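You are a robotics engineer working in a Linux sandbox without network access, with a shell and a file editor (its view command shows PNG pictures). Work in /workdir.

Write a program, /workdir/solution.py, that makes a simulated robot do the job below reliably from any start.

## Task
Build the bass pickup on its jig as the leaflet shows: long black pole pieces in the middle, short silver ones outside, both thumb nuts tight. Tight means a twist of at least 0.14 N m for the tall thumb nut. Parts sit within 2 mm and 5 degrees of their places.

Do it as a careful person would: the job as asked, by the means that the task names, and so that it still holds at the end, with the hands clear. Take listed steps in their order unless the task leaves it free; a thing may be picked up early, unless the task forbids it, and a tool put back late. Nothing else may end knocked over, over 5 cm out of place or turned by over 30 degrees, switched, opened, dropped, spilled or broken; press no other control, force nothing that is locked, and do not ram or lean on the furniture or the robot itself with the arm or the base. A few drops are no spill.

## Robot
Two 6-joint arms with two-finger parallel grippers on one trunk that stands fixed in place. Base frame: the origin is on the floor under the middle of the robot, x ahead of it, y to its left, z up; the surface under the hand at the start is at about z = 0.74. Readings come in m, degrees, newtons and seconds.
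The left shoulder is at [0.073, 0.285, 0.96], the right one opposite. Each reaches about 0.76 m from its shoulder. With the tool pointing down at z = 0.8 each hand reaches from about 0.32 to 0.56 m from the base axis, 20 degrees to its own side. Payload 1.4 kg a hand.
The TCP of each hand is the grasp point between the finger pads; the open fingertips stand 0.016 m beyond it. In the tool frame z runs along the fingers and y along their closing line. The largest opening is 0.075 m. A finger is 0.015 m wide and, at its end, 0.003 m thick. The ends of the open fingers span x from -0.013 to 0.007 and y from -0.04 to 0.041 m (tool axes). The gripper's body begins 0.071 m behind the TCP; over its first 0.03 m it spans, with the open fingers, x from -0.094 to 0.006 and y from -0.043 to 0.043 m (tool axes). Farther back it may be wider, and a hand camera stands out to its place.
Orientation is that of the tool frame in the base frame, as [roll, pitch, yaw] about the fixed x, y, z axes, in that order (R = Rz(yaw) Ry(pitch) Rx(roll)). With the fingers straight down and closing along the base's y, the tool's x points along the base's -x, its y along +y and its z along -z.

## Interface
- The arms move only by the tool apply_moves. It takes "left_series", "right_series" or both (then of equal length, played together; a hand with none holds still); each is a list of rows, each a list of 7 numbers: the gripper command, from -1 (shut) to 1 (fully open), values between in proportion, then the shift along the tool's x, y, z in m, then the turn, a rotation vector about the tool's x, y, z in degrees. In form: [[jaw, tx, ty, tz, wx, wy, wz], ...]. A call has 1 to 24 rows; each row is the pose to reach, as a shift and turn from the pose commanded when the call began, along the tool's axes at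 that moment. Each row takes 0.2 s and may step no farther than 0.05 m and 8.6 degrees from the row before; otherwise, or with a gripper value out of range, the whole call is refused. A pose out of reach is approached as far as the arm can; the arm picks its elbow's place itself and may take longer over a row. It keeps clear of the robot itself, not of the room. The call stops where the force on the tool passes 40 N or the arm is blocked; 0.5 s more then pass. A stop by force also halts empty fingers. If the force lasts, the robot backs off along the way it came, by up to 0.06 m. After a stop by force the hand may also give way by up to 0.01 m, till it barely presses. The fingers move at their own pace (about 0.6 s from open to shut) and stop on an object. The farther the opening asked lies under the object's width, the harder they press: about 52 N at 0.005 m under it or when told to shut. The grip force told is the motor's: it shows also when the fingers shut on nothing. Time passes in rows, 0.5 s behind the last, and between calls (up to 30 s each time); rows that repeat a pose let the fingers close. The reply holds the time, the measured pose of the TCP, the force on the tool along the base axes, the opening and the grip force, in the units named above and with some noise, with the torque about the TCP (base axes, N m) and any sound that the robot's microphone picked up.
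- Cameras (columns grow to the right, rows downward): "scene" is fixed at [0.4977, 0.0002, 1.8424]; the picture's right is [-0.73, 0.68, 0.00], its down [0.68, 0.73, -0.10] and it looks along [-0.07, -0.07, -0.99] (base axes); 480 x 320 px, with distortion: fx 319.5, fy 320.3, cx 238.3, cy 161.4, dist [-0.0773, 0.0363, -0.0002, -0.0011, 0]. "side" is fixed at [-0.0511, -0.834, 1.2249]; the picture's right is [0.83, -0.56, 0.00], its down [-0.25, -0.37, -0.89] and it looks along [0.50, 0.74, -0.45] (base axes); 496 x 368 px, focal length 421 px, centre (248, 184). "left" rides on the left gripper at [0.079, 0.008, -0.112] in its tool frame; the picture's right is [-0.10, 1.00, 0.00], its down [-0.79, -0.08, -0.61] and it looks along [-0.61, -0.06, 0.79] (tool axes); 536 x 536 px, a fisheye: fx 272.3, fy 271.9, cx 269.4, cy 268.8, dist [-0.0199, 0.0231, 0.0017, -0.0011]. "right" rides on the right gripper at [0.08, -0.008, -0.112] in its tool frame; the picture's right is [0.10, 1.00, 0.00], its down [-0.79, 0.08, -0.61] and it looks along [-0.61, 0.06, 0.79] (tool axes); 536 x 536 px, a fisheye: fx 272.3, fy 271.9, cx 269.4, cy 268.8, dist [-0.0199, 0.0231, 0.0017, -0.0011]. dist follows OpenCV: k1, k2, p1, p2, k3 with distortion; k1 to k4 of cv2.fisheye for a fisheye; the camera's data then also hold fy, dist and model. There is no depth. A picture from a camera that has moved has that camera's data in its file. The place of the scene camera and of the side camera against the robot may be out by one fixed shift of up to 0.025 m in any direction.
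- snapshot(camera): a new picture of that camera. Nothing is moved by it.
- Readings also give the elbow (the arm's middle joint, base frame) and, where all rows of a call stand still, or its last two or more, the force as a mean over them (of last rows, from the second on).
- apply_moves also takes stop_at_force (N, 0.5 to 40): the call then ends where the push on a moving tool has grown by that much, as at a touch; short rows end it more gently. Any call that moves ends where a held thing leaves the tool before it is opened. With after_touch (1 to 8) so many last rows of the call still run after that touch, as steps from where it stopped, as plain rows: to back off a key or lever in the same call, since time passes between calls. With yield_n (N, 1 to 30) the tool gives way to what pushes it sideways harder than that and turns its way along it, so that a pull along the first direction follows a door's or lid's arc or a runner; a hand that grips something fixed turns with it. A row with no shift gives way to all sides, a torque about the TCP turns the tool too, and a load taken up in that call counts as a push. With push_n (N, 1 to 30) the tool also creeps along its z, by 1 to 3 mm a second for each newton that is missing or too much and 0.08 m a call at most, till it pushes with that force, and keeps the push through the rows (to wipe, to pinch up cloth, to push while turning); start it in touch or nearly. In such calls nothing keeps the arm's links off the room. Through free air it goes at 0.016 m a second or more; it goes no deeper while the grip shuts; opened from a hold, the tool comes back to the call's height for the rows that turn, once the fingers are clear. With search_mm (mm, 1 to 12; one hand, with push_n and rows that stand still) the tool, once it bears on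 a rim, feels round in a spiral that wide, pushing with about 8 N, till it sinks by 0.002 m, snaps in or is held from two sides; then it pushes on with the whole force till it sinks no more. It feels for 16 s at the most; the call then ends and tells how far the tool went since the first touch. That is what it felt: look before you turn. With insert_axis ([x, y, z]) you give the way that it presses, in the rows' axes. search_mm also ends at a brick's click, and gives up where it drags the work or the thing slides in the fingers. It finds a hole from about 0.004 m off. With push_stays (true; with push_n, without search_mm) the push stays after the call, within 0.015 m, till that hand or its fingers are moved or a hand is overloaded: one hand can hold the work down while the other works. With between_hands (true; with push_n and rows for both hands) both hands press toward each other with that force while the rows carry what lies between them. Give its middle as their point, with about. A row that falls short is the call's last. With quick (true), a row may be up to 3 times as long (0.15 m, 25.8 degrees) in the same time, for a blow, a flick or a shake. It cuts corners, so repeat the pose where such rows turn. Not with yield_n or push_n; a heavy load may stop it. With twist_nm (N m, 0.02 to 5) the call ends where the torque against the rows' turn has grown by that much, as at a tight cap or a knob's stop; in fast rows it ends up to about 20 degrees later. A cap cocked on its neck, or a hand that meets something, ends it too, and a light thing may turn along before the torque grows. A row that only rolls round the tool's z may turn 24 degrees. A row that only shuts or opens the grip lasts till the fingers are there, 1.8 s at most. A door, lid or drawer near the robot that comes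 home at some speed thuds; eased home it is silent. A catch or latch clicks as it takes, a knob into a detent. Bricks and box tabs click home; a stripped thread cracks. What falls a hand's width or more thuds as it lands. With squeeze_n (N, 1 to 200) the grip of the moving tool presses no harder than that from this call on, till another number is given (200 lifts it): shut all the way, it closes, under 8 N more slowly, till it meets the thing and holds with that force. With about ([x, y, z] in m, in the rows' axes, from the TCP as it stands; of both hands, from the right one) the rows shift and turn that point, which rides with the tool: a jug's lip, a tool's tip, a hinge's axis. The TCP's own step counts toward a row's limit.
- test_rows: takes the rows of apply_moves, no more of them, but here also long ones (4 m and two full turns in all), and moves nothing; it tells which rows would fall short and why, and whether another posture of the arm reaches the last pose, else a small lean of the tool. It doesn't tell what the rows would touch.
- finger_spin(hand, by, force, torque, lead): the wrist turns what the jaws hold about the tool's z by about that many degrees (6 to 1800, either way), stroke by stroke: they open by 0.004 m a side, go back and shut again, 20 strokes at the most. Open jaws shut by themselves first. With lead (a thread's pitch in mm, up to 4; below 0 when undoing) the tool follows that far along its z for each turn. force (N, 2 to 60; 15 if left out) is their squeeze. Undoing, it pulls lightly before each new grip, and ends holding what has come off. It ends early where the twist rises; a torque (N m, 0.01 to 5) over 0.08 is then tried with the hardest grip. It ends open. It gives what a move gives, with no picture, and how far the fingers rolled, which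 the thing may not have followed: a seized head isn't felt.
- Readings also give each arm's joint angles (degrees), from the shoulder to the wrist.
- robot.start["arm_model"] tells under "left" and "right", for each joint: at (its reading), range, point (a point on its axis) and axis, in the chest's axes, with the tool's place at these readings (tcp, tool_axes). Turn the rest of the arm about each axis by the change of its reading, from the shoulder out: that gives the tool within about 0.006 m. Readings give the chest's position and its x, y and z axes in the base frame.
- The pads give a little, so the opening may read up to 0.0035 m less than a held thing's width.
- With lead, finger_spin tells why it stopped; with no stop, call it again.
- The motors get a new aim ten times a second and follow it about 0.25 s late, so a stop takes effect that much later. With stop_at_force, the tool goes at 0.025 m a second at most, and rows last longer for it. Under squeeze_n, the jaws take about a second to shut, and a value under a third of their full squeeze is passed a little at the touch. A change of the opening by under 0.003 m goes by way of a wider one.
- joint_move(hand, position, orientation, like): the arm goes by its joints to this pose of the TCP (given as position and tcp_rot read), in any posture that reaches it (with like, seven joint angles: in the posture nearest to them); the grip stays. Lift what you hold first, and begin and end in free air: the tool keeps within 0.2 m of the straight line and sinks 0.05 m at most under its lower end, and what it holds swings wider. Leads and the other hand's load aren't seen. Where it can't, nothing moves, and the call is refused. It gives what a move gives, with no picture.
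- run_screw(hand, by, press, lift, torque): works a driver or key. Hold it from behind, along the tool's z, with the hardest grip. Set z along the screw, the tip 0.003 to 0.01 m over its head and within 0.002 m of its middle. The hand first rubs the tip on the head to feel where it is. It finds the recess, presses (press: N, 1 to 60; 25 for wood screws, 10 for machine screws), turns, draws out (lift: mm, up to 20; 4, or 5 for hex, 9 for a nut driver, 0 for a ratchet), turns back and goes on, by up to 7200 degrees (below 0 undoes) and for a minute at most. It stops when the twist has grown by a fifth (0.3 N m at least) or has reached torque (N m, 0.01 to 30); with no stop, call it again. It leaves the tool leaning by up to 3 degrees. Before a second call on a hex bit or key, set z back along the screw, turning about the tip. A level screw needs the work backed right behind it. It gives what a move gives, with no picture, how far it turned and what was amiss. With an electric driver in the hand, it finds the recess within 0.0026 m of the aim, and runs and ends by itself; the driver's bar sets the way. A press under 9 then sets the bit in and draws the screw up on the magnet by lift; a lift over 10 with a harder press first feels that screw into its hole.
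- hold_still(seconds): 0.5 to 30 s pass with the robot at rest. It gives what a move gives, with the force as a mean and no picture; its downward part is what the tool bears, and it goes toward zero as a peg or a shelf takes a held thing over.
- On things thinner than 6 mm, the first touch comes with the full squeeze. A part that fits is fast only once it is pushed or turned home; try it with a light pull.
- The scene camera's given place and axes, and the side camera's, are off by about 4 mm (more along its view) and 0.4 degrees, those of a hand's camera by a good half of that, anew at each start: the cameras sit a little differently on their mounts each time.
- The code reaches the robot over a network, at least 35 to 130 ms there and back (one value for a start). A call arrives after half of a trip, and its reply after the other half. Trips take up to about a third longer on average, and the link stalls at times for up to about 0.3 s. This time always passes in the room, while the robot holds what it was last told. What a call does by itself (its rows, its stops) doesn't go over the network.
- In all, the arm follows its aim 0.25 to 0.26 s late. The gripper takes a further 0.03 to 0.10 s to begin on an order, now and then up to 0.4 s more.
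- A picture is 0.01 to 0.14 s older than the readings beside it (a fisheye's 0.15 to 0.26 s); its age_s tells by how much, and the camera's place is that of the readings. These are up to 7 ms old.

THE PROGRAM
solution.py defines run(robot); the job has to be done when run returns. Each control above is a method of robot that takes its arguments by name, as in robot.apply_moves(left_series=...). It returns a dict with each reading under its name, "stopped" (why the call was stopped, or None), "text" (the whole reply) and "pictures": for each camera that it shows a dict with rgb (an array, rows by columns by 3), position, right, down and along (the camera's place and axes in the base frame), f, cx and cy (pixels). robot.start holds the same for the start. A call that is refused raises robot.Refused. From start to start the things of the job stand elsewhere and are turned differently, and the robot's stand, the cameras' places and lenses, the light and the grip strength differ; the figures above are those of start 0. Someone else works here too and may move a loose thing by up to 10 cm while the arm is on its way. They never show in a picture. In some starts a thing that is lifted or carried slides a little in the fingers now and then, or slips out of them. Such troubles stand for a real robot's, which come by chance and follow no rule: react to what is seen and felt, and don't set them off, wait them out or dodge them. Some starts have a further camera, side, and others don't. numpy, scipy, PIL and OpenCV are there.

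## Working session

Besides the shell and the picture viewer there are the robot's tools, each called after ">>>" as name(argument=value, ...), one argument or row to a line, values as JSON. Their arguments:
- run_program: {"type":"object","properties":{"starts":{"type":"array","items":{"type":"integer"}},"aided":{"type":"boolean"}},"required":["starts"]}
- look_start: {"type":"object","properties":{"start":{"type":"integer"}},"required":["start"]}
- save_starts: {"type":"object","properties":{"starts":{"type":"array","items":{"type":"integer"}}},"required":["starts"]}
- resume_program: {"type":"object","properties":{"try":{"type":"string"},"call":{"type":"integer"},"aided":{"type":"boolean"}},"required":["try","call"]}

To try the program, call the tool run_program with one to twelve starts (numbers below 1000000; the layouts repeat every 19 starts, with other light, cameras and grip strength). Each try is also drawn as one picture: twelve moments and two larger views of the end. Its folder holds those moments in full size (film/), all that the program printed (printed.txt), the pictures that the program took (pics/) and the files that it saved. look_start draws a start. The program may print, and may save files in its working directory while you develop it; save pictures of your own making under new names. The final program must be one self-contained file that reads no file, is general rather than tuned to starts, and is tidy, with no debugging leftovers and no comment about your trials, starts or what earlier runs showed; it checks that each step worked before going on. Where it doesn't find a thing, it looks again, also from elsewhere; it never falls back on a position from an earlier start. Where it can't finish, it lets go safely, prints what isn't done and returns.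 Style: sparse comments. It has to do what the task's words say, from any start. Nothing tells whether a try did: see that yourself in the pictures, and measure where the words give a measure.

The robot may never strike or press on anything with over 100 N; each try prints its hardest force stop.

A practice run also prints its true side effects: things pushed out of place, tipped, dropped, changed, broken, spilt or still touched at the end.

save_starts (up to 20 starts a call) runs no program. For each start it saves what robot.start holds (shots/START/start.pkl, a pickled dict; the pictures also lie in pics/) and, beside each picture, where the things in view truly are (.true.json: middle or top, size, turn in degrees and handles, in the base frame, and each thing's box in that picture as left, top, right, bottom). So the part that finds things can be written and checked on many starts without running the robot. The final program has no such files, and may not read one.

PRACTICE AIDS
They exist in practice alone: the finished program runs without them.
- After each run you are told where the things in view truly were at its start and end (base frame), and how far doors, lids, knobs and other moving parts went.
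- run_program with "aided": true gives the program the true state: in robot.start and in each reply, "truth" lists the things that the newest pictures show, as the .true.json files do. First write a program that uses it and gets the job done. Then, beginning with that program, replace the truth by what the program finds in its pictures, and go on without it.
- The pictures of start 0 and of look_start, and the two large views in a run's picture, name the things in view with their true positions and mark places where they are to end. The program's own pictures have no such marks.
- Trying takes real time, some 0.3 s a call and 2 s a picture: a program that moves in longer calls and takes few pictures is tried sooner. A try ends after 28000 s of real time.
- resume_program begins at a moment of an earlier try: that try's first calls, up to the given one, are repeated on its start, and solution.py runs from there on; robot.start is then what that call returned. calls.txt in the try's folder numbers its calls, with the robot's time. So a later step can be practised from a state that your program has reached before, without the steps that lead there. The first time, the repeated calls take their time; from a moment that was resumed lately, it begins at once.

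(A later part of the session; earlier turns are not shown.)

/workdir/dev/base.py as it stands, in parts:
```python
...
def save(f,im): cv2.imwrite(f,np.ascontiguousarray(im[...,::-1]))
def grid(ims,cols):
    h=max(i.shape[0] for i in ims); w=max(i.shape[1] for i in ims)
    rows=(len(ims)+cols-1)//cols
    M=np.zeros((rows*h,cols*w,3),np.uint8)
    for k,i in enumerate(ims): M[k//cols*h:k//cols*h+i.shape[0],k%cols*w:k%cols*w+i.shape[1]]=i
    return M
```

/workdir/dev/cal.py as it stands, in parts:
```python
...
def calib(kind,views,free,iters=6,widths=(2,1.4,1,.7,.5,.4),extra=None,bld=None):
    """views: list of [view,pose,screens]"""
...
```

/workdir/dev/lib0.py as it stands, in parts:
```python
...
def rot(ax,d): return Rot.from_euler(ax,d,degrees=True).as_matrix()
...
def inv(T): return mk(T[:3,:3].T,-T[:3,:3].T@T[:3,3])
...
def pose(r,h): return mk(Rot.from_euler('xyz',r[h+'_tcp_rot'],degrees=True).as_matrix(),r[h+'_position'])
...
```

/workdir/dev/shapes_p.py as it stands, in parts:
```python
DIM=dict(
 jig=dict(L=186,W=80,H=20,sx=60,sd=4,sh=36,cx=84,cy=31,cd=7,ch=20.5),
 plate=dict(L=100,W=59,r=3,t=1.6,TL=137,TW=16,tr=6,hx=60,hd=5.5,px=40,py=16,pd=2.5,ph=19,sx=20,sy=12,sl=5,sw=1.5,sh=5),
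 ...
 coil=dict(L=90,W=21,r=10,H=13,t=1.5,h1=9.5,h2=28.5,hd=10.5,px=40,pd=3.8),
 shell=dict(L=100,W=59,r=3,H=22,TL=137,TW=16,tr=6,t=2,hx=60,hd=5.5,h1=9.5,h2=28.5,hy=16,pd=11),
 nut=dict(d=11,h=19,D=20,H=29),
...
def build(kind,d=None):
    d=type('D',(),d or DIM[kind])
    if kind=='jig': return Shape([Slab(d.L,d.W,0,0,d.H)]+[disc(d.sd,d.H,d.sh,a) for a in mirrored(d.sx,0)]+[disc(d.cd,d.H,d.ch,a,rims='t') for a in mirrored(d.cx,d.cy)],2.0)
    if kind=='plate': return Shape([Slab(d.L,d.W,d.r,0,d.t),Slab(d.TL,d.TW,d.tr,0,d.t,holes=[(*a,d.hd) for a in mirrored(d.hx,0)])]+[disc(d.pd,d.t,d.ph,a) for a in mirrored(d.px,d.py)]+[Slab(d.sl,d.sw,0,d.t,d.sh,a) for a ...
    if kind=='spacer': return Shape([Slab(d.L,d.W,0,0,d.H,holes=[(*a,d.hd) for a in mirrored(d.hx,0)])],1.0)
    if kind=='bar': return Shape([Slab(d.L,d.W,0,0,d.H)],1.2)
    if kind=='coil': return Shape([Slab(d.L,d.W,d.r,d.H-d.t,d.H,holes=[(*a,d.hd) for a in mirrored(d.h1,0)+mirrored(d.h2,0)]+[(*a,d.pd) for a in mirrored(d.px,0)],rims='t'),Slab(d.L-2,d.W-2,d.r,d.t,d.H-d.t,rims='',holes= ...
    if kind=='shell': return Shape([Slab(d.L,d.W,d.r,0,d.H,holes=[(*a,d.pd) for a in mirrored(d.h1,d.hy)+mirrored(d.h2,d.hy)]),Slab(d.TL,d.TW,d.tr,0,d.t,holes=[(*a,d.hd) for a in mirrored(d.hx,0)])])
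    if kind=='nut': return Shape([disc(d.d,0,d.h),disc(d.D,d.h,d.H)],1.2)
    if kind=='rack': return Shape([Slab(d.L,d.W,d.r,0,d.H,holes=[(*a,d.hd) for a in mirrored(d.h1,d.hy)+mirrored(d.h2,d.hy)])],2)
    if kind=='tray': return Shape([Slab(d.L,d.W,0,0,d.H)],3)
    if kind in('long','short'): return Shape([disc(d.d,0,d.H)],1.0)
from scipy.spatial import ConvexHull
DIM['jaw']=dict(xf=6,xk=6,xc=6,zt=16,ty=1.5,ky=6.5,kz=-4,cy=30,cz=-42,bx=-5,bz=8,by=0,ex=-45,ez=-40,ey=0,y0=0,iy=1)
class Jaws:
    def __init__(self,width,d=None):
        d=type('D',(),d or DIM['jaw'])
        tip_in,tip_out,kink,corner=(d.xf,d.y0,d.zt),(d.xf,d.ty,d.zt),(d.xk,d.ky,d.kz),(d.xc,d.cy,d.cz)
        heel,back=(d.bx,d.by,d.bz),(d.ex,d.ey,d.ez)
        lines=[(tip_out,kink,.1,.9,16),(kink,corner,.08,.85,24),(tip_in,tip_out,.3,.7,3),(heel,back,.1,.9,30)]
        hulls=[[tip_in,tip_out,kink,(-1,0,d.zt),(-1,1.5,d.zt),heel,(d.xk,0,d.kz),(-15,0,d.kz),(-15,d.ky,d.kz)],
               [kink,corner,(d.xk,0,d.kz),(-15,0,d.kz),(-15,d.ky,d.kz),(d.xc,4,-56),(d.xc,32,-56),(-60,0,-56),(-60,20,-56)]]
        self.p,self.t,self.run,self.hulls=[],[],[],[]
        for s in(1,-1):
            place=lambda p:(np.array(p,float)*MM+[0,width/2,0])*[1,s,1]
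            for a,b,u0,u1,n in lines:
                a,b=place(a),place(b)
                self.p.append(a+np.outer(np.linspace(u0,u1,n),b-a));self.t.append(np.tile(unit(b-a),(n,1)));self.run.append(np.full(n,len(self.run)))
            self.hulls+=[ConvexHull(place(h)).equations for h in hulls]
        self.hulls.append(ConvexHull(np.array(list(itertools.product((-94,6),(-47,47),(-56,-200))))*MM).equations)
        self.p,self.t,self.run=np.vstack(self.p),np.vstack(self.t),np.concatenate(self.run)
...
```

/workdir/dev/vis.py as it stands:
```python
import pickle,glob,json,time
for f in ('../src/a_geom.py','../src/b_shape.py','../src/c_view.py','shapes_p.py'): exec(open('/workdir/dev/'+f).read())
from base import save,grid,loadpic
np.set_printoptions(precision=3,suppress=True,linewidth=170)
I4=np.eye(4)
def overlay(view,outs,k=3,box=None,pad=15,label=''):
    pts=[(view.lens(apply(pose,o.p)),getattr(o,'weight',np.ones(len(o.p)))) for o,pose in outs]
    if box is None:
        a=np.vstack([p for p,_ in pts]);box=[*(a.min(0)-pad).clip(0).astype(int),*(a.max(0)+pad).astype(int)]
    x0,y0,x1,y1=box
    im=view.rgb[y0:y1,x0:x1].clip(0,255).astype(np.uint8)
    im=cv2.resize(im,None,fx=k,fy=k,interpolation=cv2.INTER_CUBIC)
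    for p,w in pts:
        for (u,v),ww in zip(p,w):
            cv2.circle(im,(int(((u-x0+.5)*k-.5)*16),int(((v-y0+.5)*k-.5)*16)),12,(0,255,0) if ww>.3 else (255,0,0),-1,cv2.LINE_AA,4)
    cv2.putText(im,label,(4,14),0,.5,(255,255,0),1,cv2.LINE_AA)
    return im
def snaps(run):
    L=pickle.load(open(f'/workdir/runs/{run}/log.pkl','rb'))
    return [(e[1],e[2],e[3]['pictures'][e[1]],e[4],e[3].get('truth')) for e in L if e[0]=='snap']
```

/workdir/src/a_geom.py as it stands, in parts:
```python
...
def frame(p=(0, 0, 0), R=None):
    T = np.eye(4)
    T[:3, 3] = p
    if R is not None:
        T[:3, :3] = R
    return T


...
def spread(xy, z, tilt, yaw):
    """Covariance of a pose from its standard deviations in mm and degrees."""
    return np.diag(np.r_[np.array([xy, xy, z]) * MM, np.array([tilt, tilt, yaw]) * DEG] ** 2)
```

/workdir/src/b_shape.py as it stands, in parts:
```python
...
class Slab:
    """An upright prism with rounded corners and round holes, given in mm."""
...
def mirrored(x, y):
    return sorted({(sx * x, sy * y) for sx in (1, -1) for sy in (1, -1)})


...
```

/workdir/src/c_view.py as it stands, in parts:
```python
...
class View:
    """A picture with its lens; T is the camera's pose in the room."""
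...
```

View /workdir/start0/pics/000_side.png

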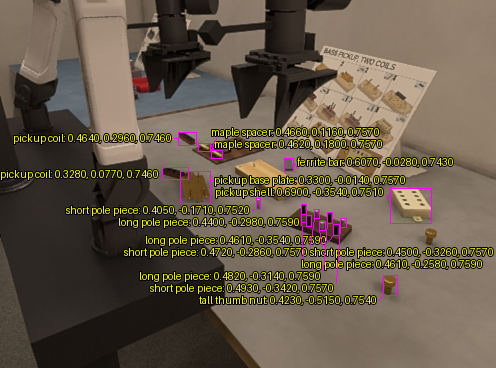

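```bash
cd /workdir/dev; cat o5.py; echo ------; cat o6.py; echo -----; cat o7.py; echo -----; cat o10.py; echo ----; cat o9.py; ls ../v; cat ../tab.py; python3 ../tab.py 2>/dev/null | head -5
```

```text
from vis import *
S=snaps('005_start0')
P={'jig':('jig',(0.519,-0.088),90),'rack':('rack',(0.4665,-0.307),-69),'nut':('nut',(0.423,-0.515),0),'shell':('shell',(0.69,-0.354),54),'tray':('spacer',(0.466,0.116),93),'coil':('coil',(0.464,0.296),90),'plate':('plate',(0.33,-0.014),71)}
ims=[]
for h,tag,pic,r,tr in S:
    if tag not in P: continue
    kind,xy,yaw=P[tag];v=View(pic)
    T=frame((*xy,TABLE+{'spacer':.014,'plate':.008}.get(kind,0)),rot('z',yaw)@rot('y',-7 if kind=='plate' else 0))
    t=time.time()
    pose,cov,q,o=fit(v,[(build(kind),I4)],inv(v.T)@T,spread(7,5,3,3),tries=4000)
    print(tag,h,round(q,2),untwist(v.T@pose@inv(T)@frame(T[:3,3]))[:3]*1e3-T[:3,3]*1e3,turn_of(v.T@pose@inv(T))/DEG,round(time.time()-t,2))
    ims.append(overlay(v,[(o,pose)],1.6,(110,90,430,290),label=f'{tag} {q:.2f}'))
save('../v/a.png',grid(ims,4))
------
from cal import *
J={'007_start4':(0.436,-0.053),'007_start10':(0.506,0.02),'007_start6':(0.457,0.128),'005_start0':(0.505,-0.07)}
views=[];meta=[]
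sh=build('jig')
for run,xy in J.items():
    for h,tag,pic,r,tr in snaps(run):
        if tag!='jig':continue
        v=View(pic);T=frame((*xy,TABLE),rot('z',90))
        pose,cov,q,o=fit(v,[(sh,I4)],inv(v.T)@T,spread(10,7,3,3),tries=5000);v.slopes={}
        if q<.45:
            pose,cov,q,o=fit(v,[(sh,I4)],inv(v.T)@T,spread(14,9,3,3),tries=15000);v.slopes={}
        if q>.45:views.append([v,pose,()]);meta.append((run,h,r,pic))
        else:print('bad',run,h,q)
calib('jig',views,['W','H','sx','sd','sh','cx','cy','cd','ch'])
pickle.dump([(run,h,{k:x for k,x in r.items() if k not in('pictures','truth')},V[0].T,V[1]) for (run,h,r,pic),V in zip(meta,views)],open('jigposes.pkl','wb'))
-----
from vis import *
import lib0
from scipy.optimize import least_squares
D=pickle.load(open('jigposes.pkl','rb'))
R0=lib0.R0
def fk(h,q):
    s=SIDE[h]
    T=frame((.06,-.3*s,.96),rot('z',s*q[0]))@frame((.02,0,0),rot('y',q[1]))@frame((0,0,.264),rot('y',q[2]-90))@frame((.245,0,.06),rot('y',q[3]))@frame((.074,0,0),rot('z',-s*(q[4]-90))@rot('x',s*q[5]))
    return T@frame((.1663,0,-.044),R0)
for run in('007_start4','007_start10','007_start6'):
    rows=[d for d in D if d[0]==run]
    for h in SIDE:
        X=[]
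        for _,hh,r,Tc,P in rows:
            if hh!=h:continue
            M=lib0.pose(r,h);q=lib0.ik(h,M)
            if q is None: q=np.array(r[h+'_joint angles'])[[0,1,3,4,5,6]]
            X.append((q,M,inv(M)@Tc,P))
        J0=X[0][1]@X[0][2]@X[0][3];J0=frame((*J0[:2,3],TABLE),rot('z',90))
        def res(x,mode):
            out=[];Jw=frame(J0[:3,3]+[x[0],x[1],0],rot('z',90+x[2]))
            for q,M,C,P in X:
                P=P.copy();P[:3,3]*=1+x[3]*.01
                if mode=='joint':Tt=fk(h,q+x[4:10])@twist(np.r_[x[10:13]*MM,x[13:16]*DEG])
                else: Tt=M@twist(np.r_[x[10:13]*MM,x[13:16]*DEG])
                E=Jw@inv(P)@inv(C)
                out.append(np.r_[(E[:3,3]-Tt[:3,3])/MM,turn_of(E@inv(Tt))/DEG*3])
            return np.r_[np.concatenate(out),x[4:10]/5,x[10:13]/5,x[13:16]/3,x[2]]
        for mode in('tool','joint'):
            s=least_squares(res,np.zeros(16),args=(mode,),x_scale=np.r_[.001,.001,np.ones(14)]);R=s.fun[:-13].reshape(-1,6)/[1,1,1,3,3,3]
            print(run,h,mode,'jig',(J0[:2,3]+s.x[:2]).round(4),s.x[2].round(2),'scale',s.x[3].round(2),'q',s.x[4:10].round(1),'tool',s.x[10:].round(1),'rms',R.std(0).round(2))
print()
for run,xy,h in(('007_start4',(.450,-.032),'left'),('007_start4',(.450,-.032),'right'),('007_start10',(.504,.024),'left')):
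    prev=None
    for _,hh,r,Tc,P in [d for d in D if d[0]==run and d[1]==h]:
        M=lib0.pose(r,h);q=lib0.ik(h,M);P=P.copy();P[:3,3]*=.993
        E=frame((*xy,TABLE),rot('z',90))@inv(P)@inv(inv(M)@Tc)
        s=least_squares(lambda x:turn_of(fk(h,q+np.r_[0,0,0,x])@inv(E)),np.zeros(3))
        print(h,q.round(0),'dq',(q-prev).round(0) if prev is not None else'','|',s.x.round(1),((E[:3,3]-fk(h,q+np.r_[0,0,0,s.x])[:3,3])/MM).round(1),((E[:3,3]-M[:3,3])/MM).round(1));prev=q
    print()
-----
from cal import *
import lib0
def tool_in_cam(pic,r,h): return inv(View(pic).T)@lib0.pose(r,h)
groups=[]
for s in range(19):
    d=pickle.load(open(f'../shots/{s}/start.pkl','rb'))
    for h in SIDE: groups.append((f'{s}{h[0]}',[(d['pictures'][h],d[h+'_gripper_width'])],tool_in_cam(d['pictures'][h],d,h)))
for run in('005_start0','008_start10'):
    S=[x for x in snaps(run) if x[1]=='jaw'];h=S[0][0]
    groups.append((run,[(p,r[h+'_gripper_width']) for _,_,p,r,_ in S if r[h+'_gripper_width']>.005],tool_in_cam(S[0][2],S[0][3],h)))
print(untwist(inv(groups[0][2])),untwist(inv(groups[1][2])),untwist(inv(groups[2][2])))
G=[]
COV=np.diag(np.r_[[2*MM]*3,[.3*DEG]*3]**2)
def covtool(P):
    A=np.eye(6);c=inv(P)[:3,3];A[:3,3:]=np.cross(np.eye(3),c)
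    return A@COV@A.T
for name,L,P in groups:
    vs=[(View(p),w) for p,w in L]
    pose,_,q,o=fit(vs[0][0],[(Jaws(vs[0][1]),I4)],P,covtool(P));vs[0][0].slopes={}
    G.append([name,vs,P,pose])
d=DIM['jaw'];free=['zt','ty','ky','kz','cy','xk','xc','bx','by','ex','ey','xf']
for wd in(3,2,2,1.5,1,1,.7,.5,.5):
    H=np.eye(len(free))*3;g=np.zeros(len(free));keep=[];ws=[];rs=[]
    for name,vs,P,pose in G:
        A=np.linalg.inv(covtool(P))*3;b=-A@untwist(inv(P)@pose);B=np.zeros((6,len(free)))
        for v,w in vs:
            sh=Jaws(w);o=Outline(v,[(sh,I4)],pose);uv,n,J=o.project(pose)
            D=np.array([np.einsum('ni,nij,nj->n',n,J[:,:,:3],(Jaws(w,{**d,k:d[k]+.01}).p-sh.p)/.01) for k in free]).T
            J=np.einsum('ni,nia->na',n,J);where,st=o.peaks(uv,n,max(2,2*wd));ww=st*np.exp(-.5*(where/wd)**2);k=ww.argmax(1);r=np.arange(len(k));ww=ww[r,k];t=where[r,k]
            A+=(J.T*ww)@J;B+=(J.T*ww)@D;b+=(J.T*ww)@t;H+=(D.T*ww)@D;g+=(D.T*ww)@t;ws.append(ww);rs.append(t)
        A=np.linalg.inv(A);H-=B.T@A@B;g-=B.T@A@b;keep.append((A,B,b))
    x=np.linalg.solve(H,g)
    for k,dx in zip(free,x):d[k]+=dx
    for e,(A,B,b) in zip(G,keep):e[3]=e[3]@twist(A@(b-B@x))
    w=np.concatenate(ws);r=np.concatenate(rs);print(w.mean().round(2),np.sqrt((w*r*r).sum()/w.sum()).round(2),{k:round(float(d[k]),2) for k in free})
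E=np.array([untwist(inv(P)@pose)/np.r_[[MM]*3,[DEG]*3] for _,_,P,pose in G]);print(E.mean(0),E.std(0));print(E[[0,-2,21,-1]])
ims=[]
for e in(G[-1],):
    for v,w in e[1][1::2]:
        pose,_,q,o=fit(v,[(Jaws(w),I4)],e[3],covtool(e[2])*.01,search=False);v.rgb=255*(v.rgb/255)**.6;ims.append(overlay(v,[(o,pose)],3))
save('../v/a.png',grid(ims,3))
----
from lib0 import *
def qest(r,h):
    q=np.array(r[h+'_joint angles'])[[0,1,3,4,5,6]];M=pose(r,h)
    def f(q):
        T=fk(h,q);return np.r_[(T[:3,3]-M[:3,3])*1e3/.1,Rot.from_matrix(T[:3,:3]@M[:3,:3].T).as_rotvec(degrees=True)/.04]
    f0=f(q);J=np.array([(f(q+.01*e)-f0)/.01 for e in np.eye(6)]).T
    return q-np.linalg.solve(J.T@J+np.eye(6)/.04**2,J.T@f0)
if __name__=='__main__':
  for s in(4,10,6):
    L=pickle.load(open(f'../runs/009_start{s}/log.pkl','rb'));j=None;out={}
    for i,e in enumerate(L):
        if e[0]=='mark':j=e[1];q0=qest(L[i-1][3],'right');c0=ik('right',L[i-1][2]);out[j]=[];prev=q0;continue
        if j is None or (i+1<len(L) and L[i+1][0]=='mark'):continue
        q=qest(e[3],'right');c=ik('right',e[2])
        out[j].append((c[j]-c0[j],q[j]-c0[j]) if s==4 else ((c[j]-prev[j],q[j]-prev[j]) if s==6 else (q[j]-prev[j],)));prev=q
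    print(s)
    for j in out:
        for k in range(len(out[j][0])):print(j,' '.join('%5.2f'%x[k] for x in out[j]))
a.png
b.png
c.png
import json,glob,pickle,numpy as np
for s in range(19):
    T={}
    for f in glob.glob(f'shots/{s}/pics/*.true.json'):
        for t in json.load(open(f))['things']:
            T[(t['name'],tuple(t['centre']))]=t
    d=pickle.load(open(f'shots/{s}/start.pkl','rb'))
    print('start',s, 'scene',d['pictures']['scene']['position'], d['pictures']['scene']['f'], list(d['pictures']), d['left_position'], d['right_position'], d['chest position'], d['pictures']['left']['f'],d['pictures']['left']['rgb'].shape)
    for k in sorted(T):
        t=T[k]
        if 'pole' in t['name'] and abs(t['foot_top_z'][0]-0.745)<0.0015 and t['tilt']==0: continue
        print('   ',t['name'][:18].ljust(18),t['centre'],t['yaw'],t['tilt'],t['foot_top_z'][0], {k:v for k,v in t.items() if k not in('name','centre','size','yaw','tilt','foot_top_z','box')} or '')
```

```bash
cd /workdir/dev; cat > p1.py <<'E'
from vis import *
S=snaps('005_start0')
print([(h,t) for h,t,*_ in S])
ims=[]
for h,tag,pic,r,tr in S:
    if tag in('plate',):
        im=pic['rgb'][40:300,90:450];im=(255*(im/255)**.7).astype(np.uint8)
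        ims.append(cv2.resize(im,None,fx=2,fy=2,interpolation=cv2.INTER_CUBIC))
save('../v/a.png',grid(ims,2))
E
python3 p1.py; cat e2.py | head -40
```

```text
[('right', 'jig'), ('right', 'jig'), ('right', 'jig'), ('right', 'jig'), ('right', 'jig'), ('right', 'rack'), ('right', 'rack'), ('right', 'rack'), ('right', 'nut'), ('right', 'nut'), ('right', 'shell'), ('right', 'shell'), ('right', 'shell'), ('left', 'tray'), ('left', 'tray'), ('left', 'tray'), ('left', 'tray'), ('left', 'coil'), ('left', 'coil'), ('left', 'coil'), ('left', 'plate'), ('left', 'plate'), ('left', 'plate'), ('left', 'plate'), ('left', 'plate'), ('left', 'jaw'), ('left', 'jaw'), ('left', 'jaw'), ('left', 'jaw')]
def view(b,h,p,dist,yaw,pitch,up=15,tag=''):
    for pi in range(pitch,70,3):
        T=camlook(h,p,dist,down(yaw,pi),up)
        if margin(h,T)>4:break
    b.go(h,T);b.snap(h,tag)
def run(robot):
    b=Bot(robot)
    b.go('left',mk(down(0),[0.3,0.35,0.95]))
    h='right'
    b.go(h,mk(down(20,10),[0.42,-0.2,0.9]))
    J=[0.515,-0.085,0.76]
    for yaw,pitch in((0,0),(0,30),(0,50),(50,30),(-30,25)): view(b,h,J,0.18,yaw,pitch,tag='jig')
    for yaw,pitch in((20,0),(20,35),(70,30)): view(b,h,[0.47,-0.31,0.76],0.17,yaw,pitch,tag='rack')
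    for yaw,pitch in((0,0),(0,50)): view(b,h,[0.423,-0.515,0.755],0.17,yaw,pitch,tag='nut')
    for yaw,pitch in((-36,0),(-36,50),(20,40)): view(b,h,[0.69,-0.354,0.755],0.18,yaw,pitch,tag='shell')
    b.go(h,mk(down(0),[0.3,-0.35,0.95]))
    h='left'
    for yaw,pitch in((0,0),(0,35),(-60,30),(40,20)): view(b,h,[0.48,0.15,0.755],0.17,yaw,pitch,tag='tray')
    for yaw,pitch in((0,0),(0,45),(-70,20)): view(b,h,[0.464,0.296,0.75],0.17,yaw,pitch,tag='coil')
    for yaw,pitch in((-20,0),(-20,30),(-80,0),(-80,40),(-50,50)): view(b,h,[0.33,-0.014,0.76],0.18,yaw,pitch,tag='plate')
    b.go(h,mk(down(0),[0.3,0.3,0.9]))
    for j in(0,-.5,-.75,-1):
        b.go(h,b.cmd[h],jaw=j,hold=4);b.snap(h,'jaw')
    b.dump()
```

View /workdir/v/a.png

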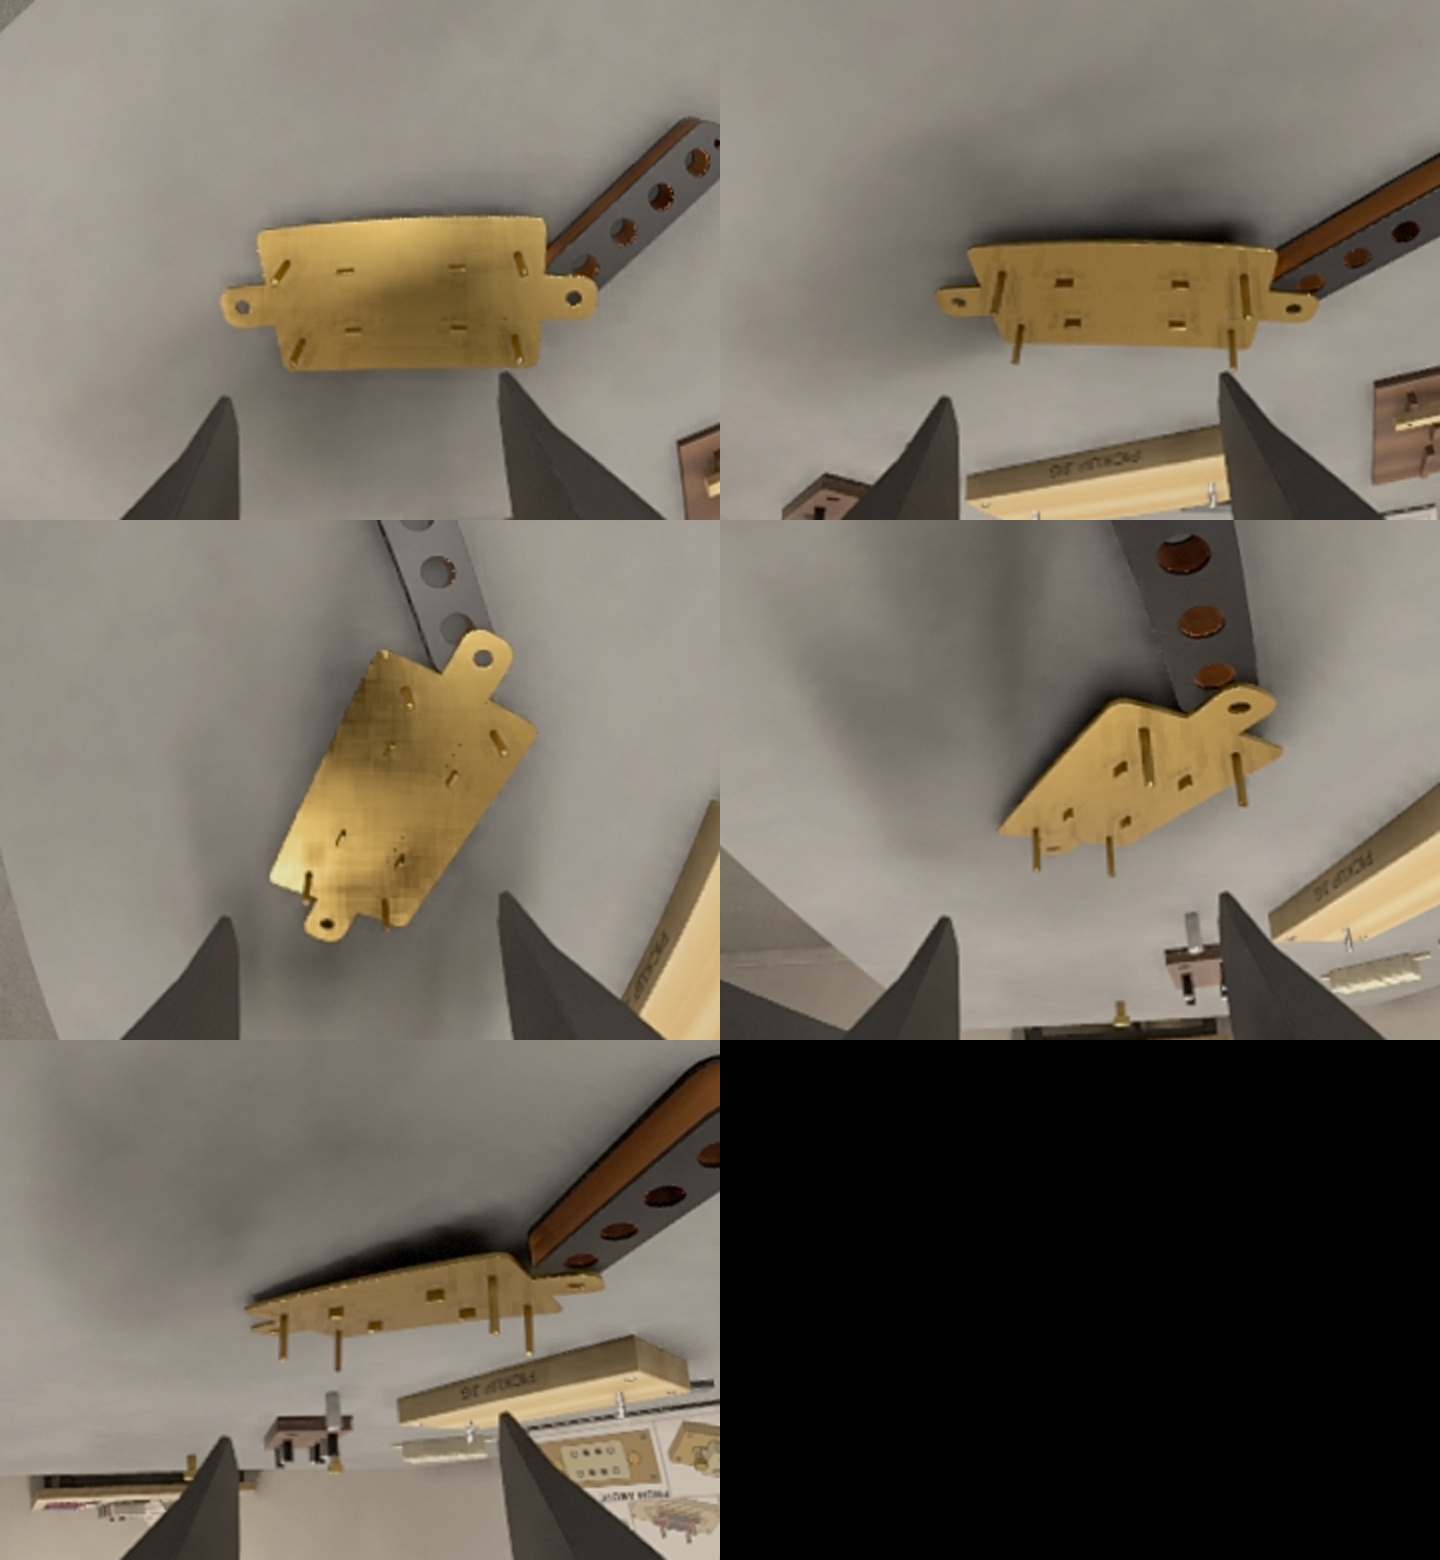

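```bash
cd /workdir/dev; python3 - <<'E'
import re
s=open('shapes_p.py').read()
s=s.replace("jig=dict(L=186,W=80,H=20,sx=60,sd=4,sh=36,cx=84,cy=31,cd=7,ch=20.5)","jig=dict(L=185,W=80.1,H=18.3,sx=60.35,sd=4.8,sh=33.1,cx=82.4,cy=29.9,cd=6.8,ch=19.3)")
s=s.replace("tr=6,t=2,hx=60","tr=6,tz=8,t=2,hx=60")
s=s.replace("Slab(d.TL,d.TW,d.tr,0,d.t,holes=[(*a,d.hd) for a in mirrored(d.hx,0)])])\n    if kind=='nut'","Slab(d.TL,d.TW,d.tr,d.tz,d.tz+d.t,holes=[(*a,d.hd) for a in mirrored(d.hx,0)])])\n    if kind=='nut'")
open('shapes_p.py','w').write(s)
E
cat > p1.py <<'E'
from vis import *
import sys
S=snaps('005_start0')
ims=[]
for h,tag,pic,r,tr in S:
    if tag in sys.argv[1:]:
        im=pic['rgb'][90:270,150:390];im=(255*(im/255)**.7).astype(np.uint8)
        ims.append(cv2.resize(im,None,fx=2.2,fy=2.2,interpolation=cv2.INTER_CUBIC))
save('../v/a.png',grid(ims,3))
E
python3 p1.py shell coil nut
```

```text
(no output)
```

View /workdir/v/a.png

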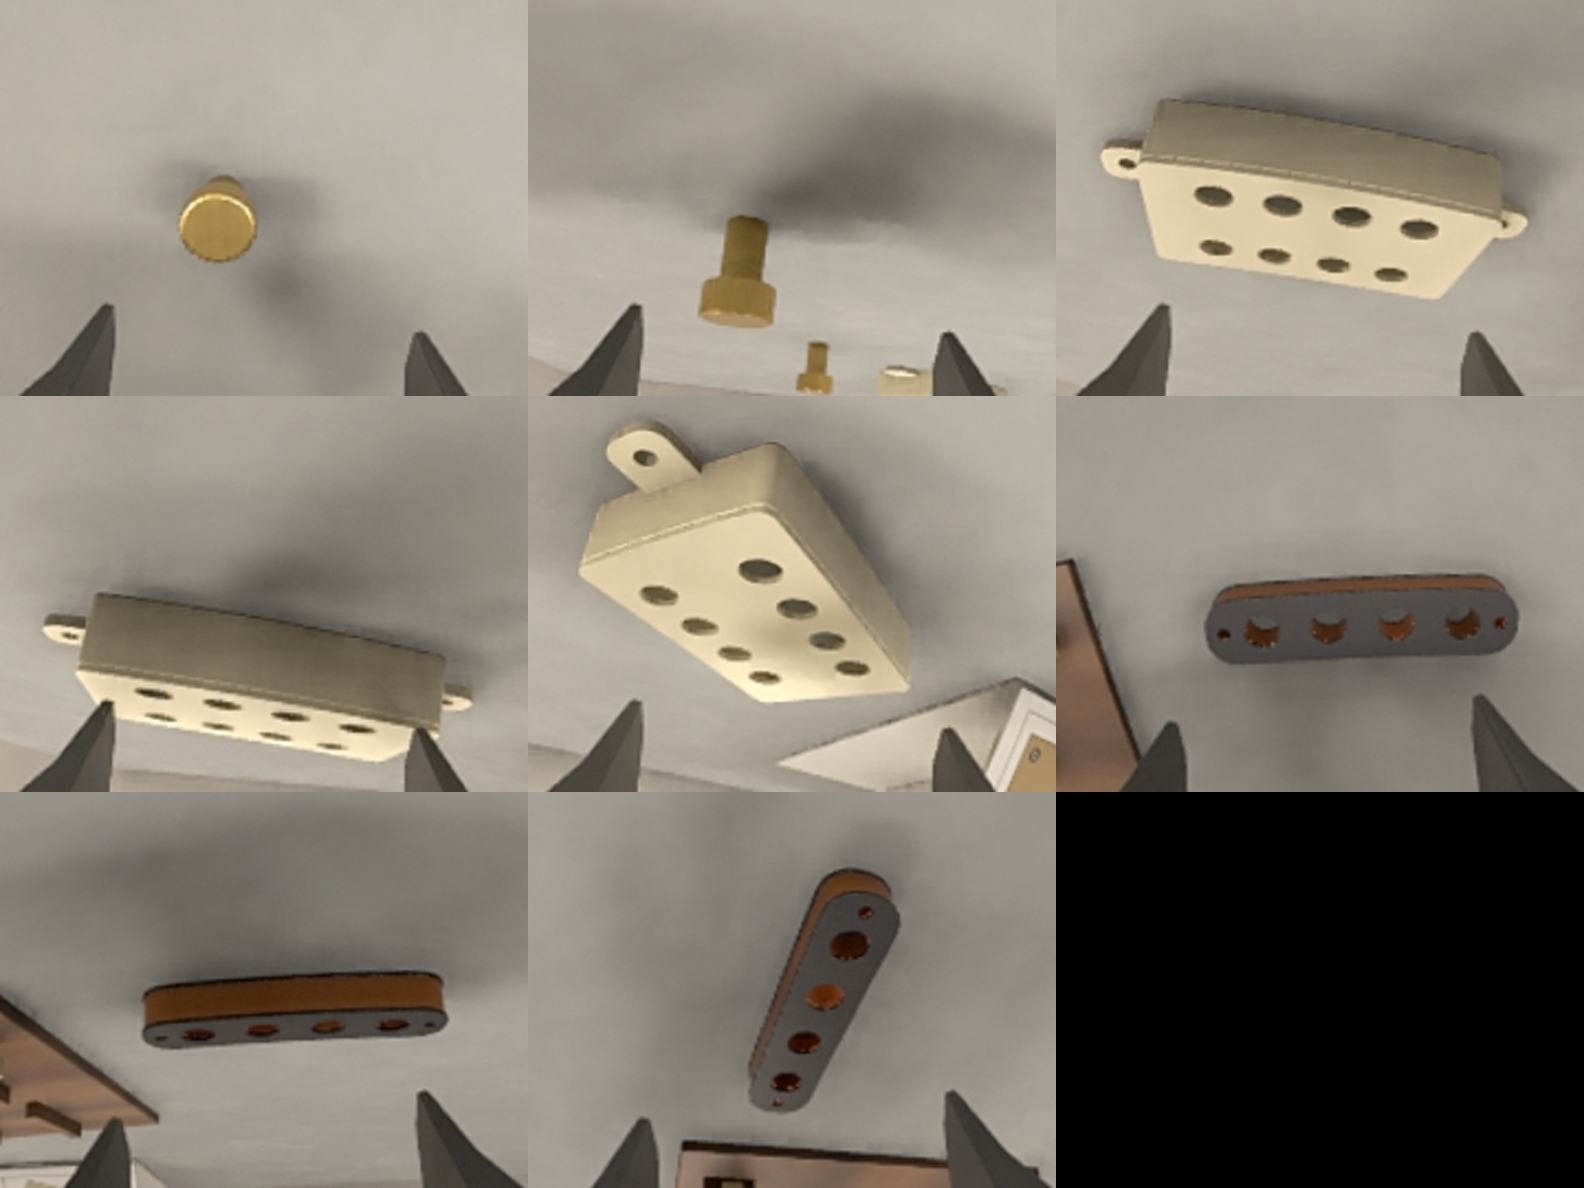

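```bash
cd /workdir/dev; sed -i 's/tz=8,/tz=0.1,/' shapes_p.py; cat > p2.py <<'E'
from cal import *
import sys,lib0
S=snaps('005_start0')
P={'rack':('rack',(0.4665,-0.307),-69),'nut':('nut',(0.423,-0.515),0),'shell':('shell',(0.69,-0.354),54),'tray':('spacer',(0.466,0.116),93),'coil':('coil',(0.464,0.296),90),'plate':('plate',(0.33,-0.014),71)}
FREE={'shell':'L W r H TW tr t tz hx hd h1 h2 hy pd','plate':'L W r t TW tr hx hd px py pd ph sx sy sl sw sh','coil':'W r H t h1 h2 hd px pd','nut':'d h H','rack':'L W H h1 hy hd'}
ims=[]
for tag in sys.argv[1:]:
    kind,xy,yaw=P[tag];views=[]
    for h,tg,pic,r,tr in S:
        if tg!=tag:continue
        v=View(pic);scr=[(Jaws(r[h+'_gripper_width']),inv(v.T)@lib0.pose(r,h))]
        T=frame((*xy,TABLE+{'spacer':.014,'plate':.008}.get(kind,0)),rot('z',yaw)@rot('y',-7 if kind=='plate' else 0))
        best=max((fit(v,[(build(kind),I4)],inv(v.T)@T,spread(8,5,3,3),scr,tries=6000) for _ in range(3)),key=lambda x:x[2])
        views.append([v,best[0],scr])
    outs=calib(kind,views,FREE[kind].split(),iters=9,widths=(3,2.5,2,1.4,1,.7,.5,.4))
    for V,o in zip(views,outs): ims.append(overlay(V[0],[(o,V[1])],2.6,(170,110,370,250)))
save('../v/a.png',grid(ims,3))
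E
python3 p2.py shell plate coil
```

```text
shell 3 q 0.784 rms 0.183 L=98.28(0.08) W=59.17(0.08) r=4.30(0.09) H=21.10(0.03) TW=17.26(0.10) tr=6.28(0.14) t=0.03(0.06) tz=3.07(0.05) hx=59.97(0.06) hd=5.49(0.08) h1=9.46(0.03) h2=28.56(0.03) hy=15.99(0.03) pd=10.41(0.03)
plate 5 q 0.696 rms 0.232 L=98.09(0.06) W=59.11(0.05) r=4.22(0.08) t=0.03(0.02) TW=17.16(0.04) tr=6.16(0.09) hx=60.06(0.04) hd=5.49(0.04) px=39.55(0.02) py=15.95(0.02) pd=2.58(0.02) ph=17.26(0.05) sx=19.03(0.03) sy=11.66(0.03) sl=6.17(0.05) sw=0.14(0.05) sh=3.20(0.04)
coil 3 q 0.703 rms 0.214 W=20.72(0.04) r=9.09(0.09) H=12.61(0.04) t=1.50(0.42) h1=9.67(0.03) h2=28.62(0.04) hd=10.00(0.03) px=39.68(0.06) pd=3.63(0.07)
```

View /workdir/v/a.png

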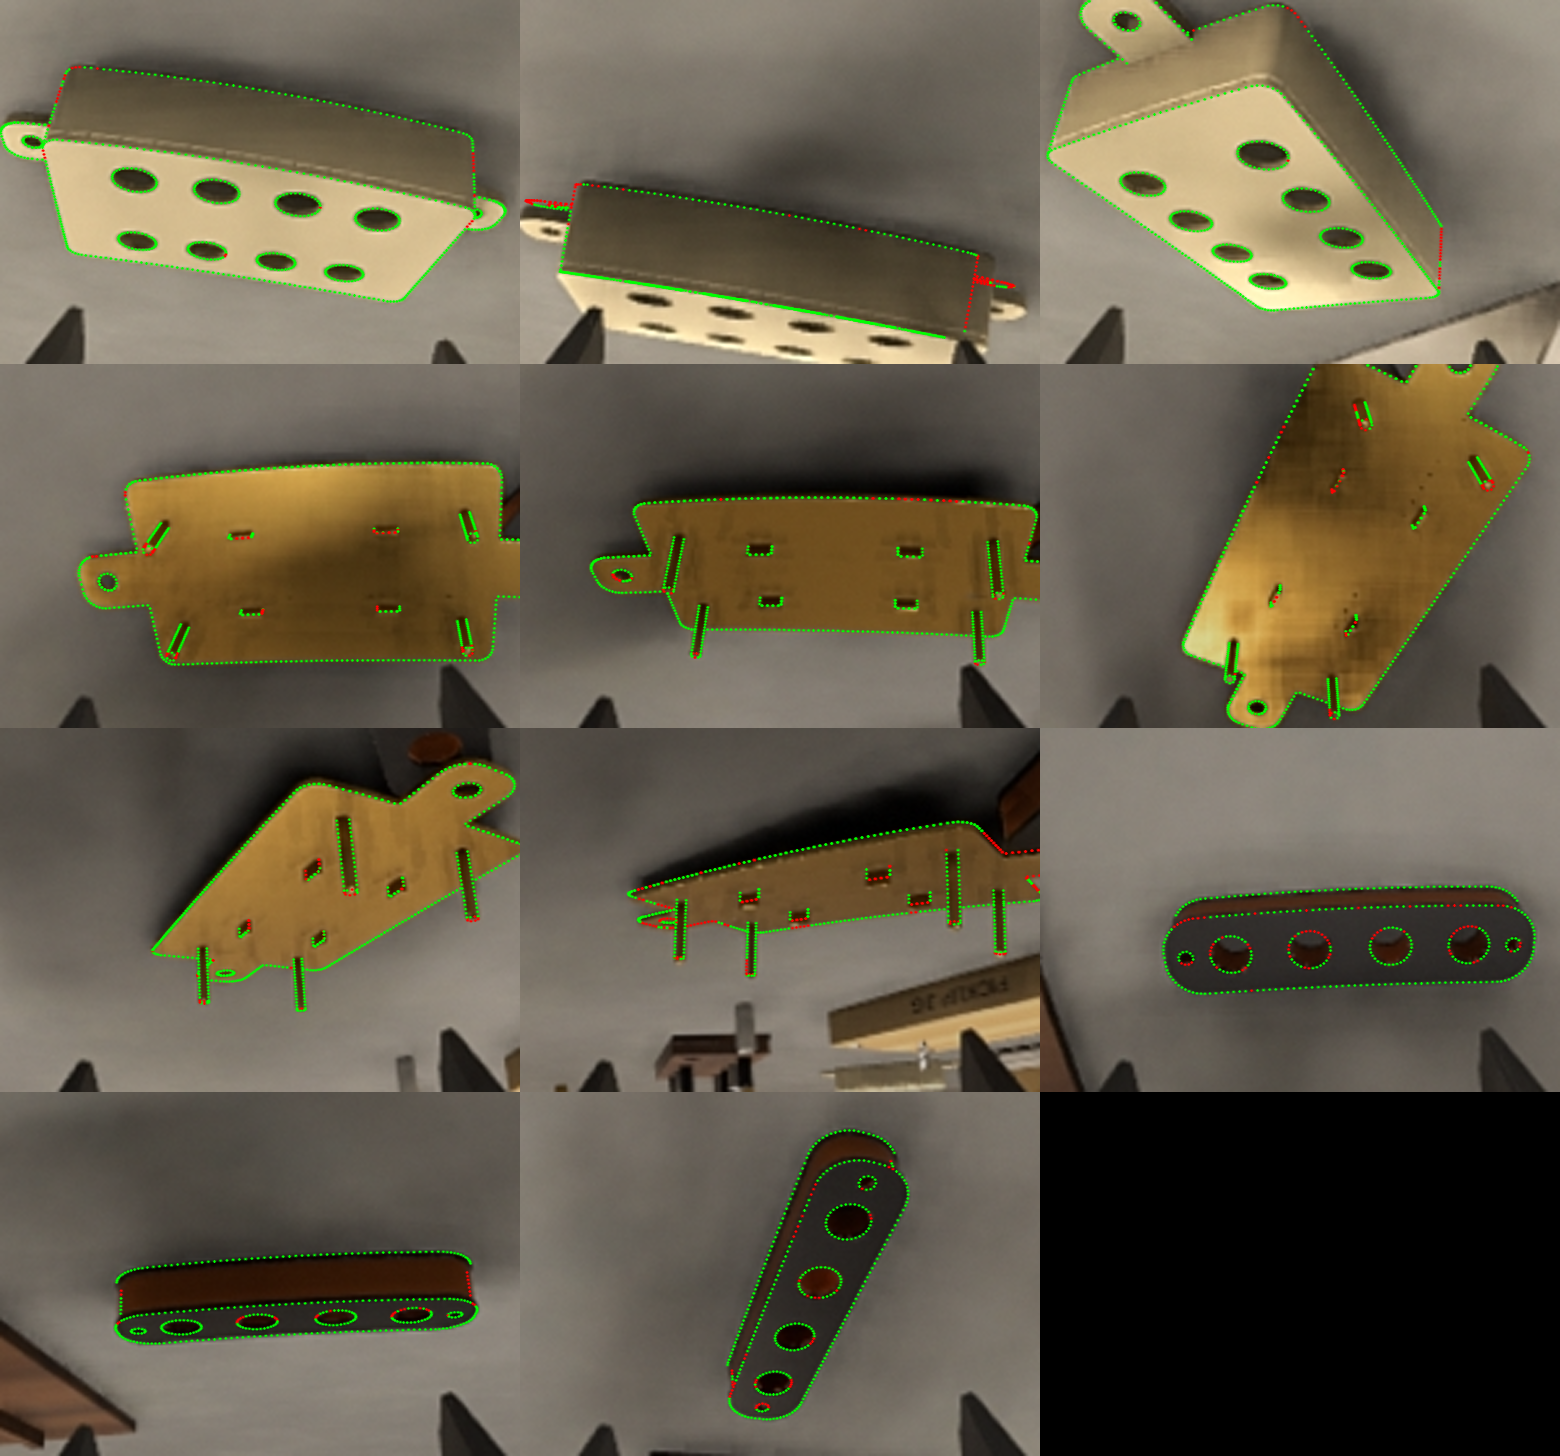

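```bash
cd /workdir/dev; python3 - <<'E'
s=open('shapes_p.py').read()
import re
def setd(k,v):
    global s
    s=re.sub(r' %s=dict\([^)]*\),'%k,' %s=dict(%s),'%(k,v),s,count=1)
setd('jig','L=184.1,W=79.8,H=18.1,sx=60,sd=4.8,sh=32.9,cx=82,cy=29.8,cd=6.8,ch=19.2')
setd('plate','L=98,W=59,r=4.2,t=1.6,TL=137,TW=17.1,tr=6.1,hx=60,hd=5.5,px=39.5,py=16,pd=2.5,ph=19,sx=19,sy=11.7,sl=6,sw=1.5,sh=4.8')
setd('coil','L=90,W=20.7,r=9.1,H=12.6,t=1.2,h1=9.5,h2=28.5,hd=10,px=39.5,pd=3.6')
setd('shell','L=98.1,W=59.1,r=4.2,H=21.5,TL=137,TW=17.1,tr=6.2,tz=0,t=3,hx=60,hd=5.5,h1=9.5,h2=28.5,hy=16,pd=10.4')
s=s.replace("ky=6.5,kz=-4,cy=30,cz=-42,bx=-5,bz=8,by=0,ex=-45,ez=-40,ey=0","ky=7.5,kz=-9,cy=26,cz=-42,bx=-10.8,bz=8,by=-.23,ex=-55,ez=-40,ey=2.75").replace("zt=16,ty=1.5","zt=15,ty=2.7").replace("(heel,back,.1,.9,30)","(heel,back,.1,.8,30)")
open('shapes_p.py','w').write(s)
E
python3 o10.py
```

```text
[ 0.0795  0.0086 -0.112  -0.4958 -0.5471  1.6015] [ 0.0796 -0.0071 -0.112  -0.533  -0.4842  1.4156] [ 0.08    0.0075 -0.1118 -0.4953 -0.5446  1.6023]
0.81 1.33 {'zt': 15.42, 'ty': 2.64, 'ky': 7.46, 'kz': -12.58, 'cy': 25.87, 'xk': 6.8, 'xc': 3.53, 'bx': -10.91, 'by': -0.22, 'ex': -55.28, 'ey': 2.83, 'xf': 6.66}
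0.89 0.68 {'zt': 15.61, 'ty': 2.67, 'ky': 7.27, 'kz': -12.73, 'cy': 23.89, 'xk': 6.95, 'xc': 3.51, 'bx': -10.84, 'by': -0.24, 'ex': -55.51, 'ey': 2.89, 'xf': 6.39}
0.96 0.33 {'zt': 15.57, 'ty': 2.67, 'ky': 7.3, 'kz': -11.86, 'cy': 21.28, 'xk': 6.56, 'xc': 5.38, 'bx': -10.87, 'by': -0.27, 'ex': -55.5, 'ey': 2.86, 'xf': 6.23}
0.96 0.22 {'zt': 15.44, 'ty': 2.66, 'ky': 7.33, 'kz': -11.56, 'cy': 20.52, 'xk': 6.46, 'xc': 6.07, 'bx': -10.85, 'by': -0.25, 'ex': -55.3, 'ey': 2.83, 'xf': 6.32}
0.95 0.2 {'zt': 15.33, 'ty': 2.64, 'ky': 7.35, 'kz': -11.49, 'cy': 20.31, 'xk': 6.46, 'xc': 6.3, 'bx': -10.85, 'by': -0.24, 'ex': -55.16, 'ey': 2.81, 'xf': 6.41}
0.95 0.2 {'zt': 15.28, 'ty': 2.63, 'ky': 7.34, 'kz': -11.45, 'cy': 20.22, 'xk': 6.47, 'xc': 6.39, 'bx': -10.85, 'by': -0.24, 'ex': -55.06, 'ey': 2.8, 'xf': 6.46}
0.93 0.19 {'zt': 15.23, 'ty': 2.62, 'ky': 7.35, 'kz': -11.44, 'cy': 20.19, 'xk': 6.47, 'xc': 6.42, 'bx': -10.84, 'by': -0.23, 'ex': -54.99, 'ey': 2.79, 'xf': 6.49}
0.9 0.18 {'zt': 15.22, 'ty': 2.61, 'ky': 7.36, 'kz': -11.45, 'cy': 20.21, 'xk': 6.47, 'xc': 6.41, 'bx': -10.84, 'by': -0.23, 'ex': -54.94, 'ey': 2.79, 'xf': 6.51}
0.9 0.18 {'zt': 15.2, 'ty': 2.61, 'ky': 7.35, 'kz': -11.45, 'cy': 20.2, 'xk': 6.48, 'xc': 6.42, 'bx': -10.84, 'by': -0.23, 'ex': -54.9, 'ey': 2.78, 'xf': 6.52}
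[ 0.004  -0.4202 -0.007   0.0793 -0.     -0.003 ] [2.2052 1.521  2.3446 0.0802 0.0758 0.0727]
[[-0.0614  2.4248  1.2905  0.1075 -0.0056 -0.2058]
 [-0.1859  2.3942  0.7268  0.1245  0.0698 -0.0808]
 [ 0.334  -1.38   -3.2984  0.0674 -0.1482  0.0496]
 [ 0.2195 -1.327  -3.5806  0.0991 -0.1747  0.0742]]
```

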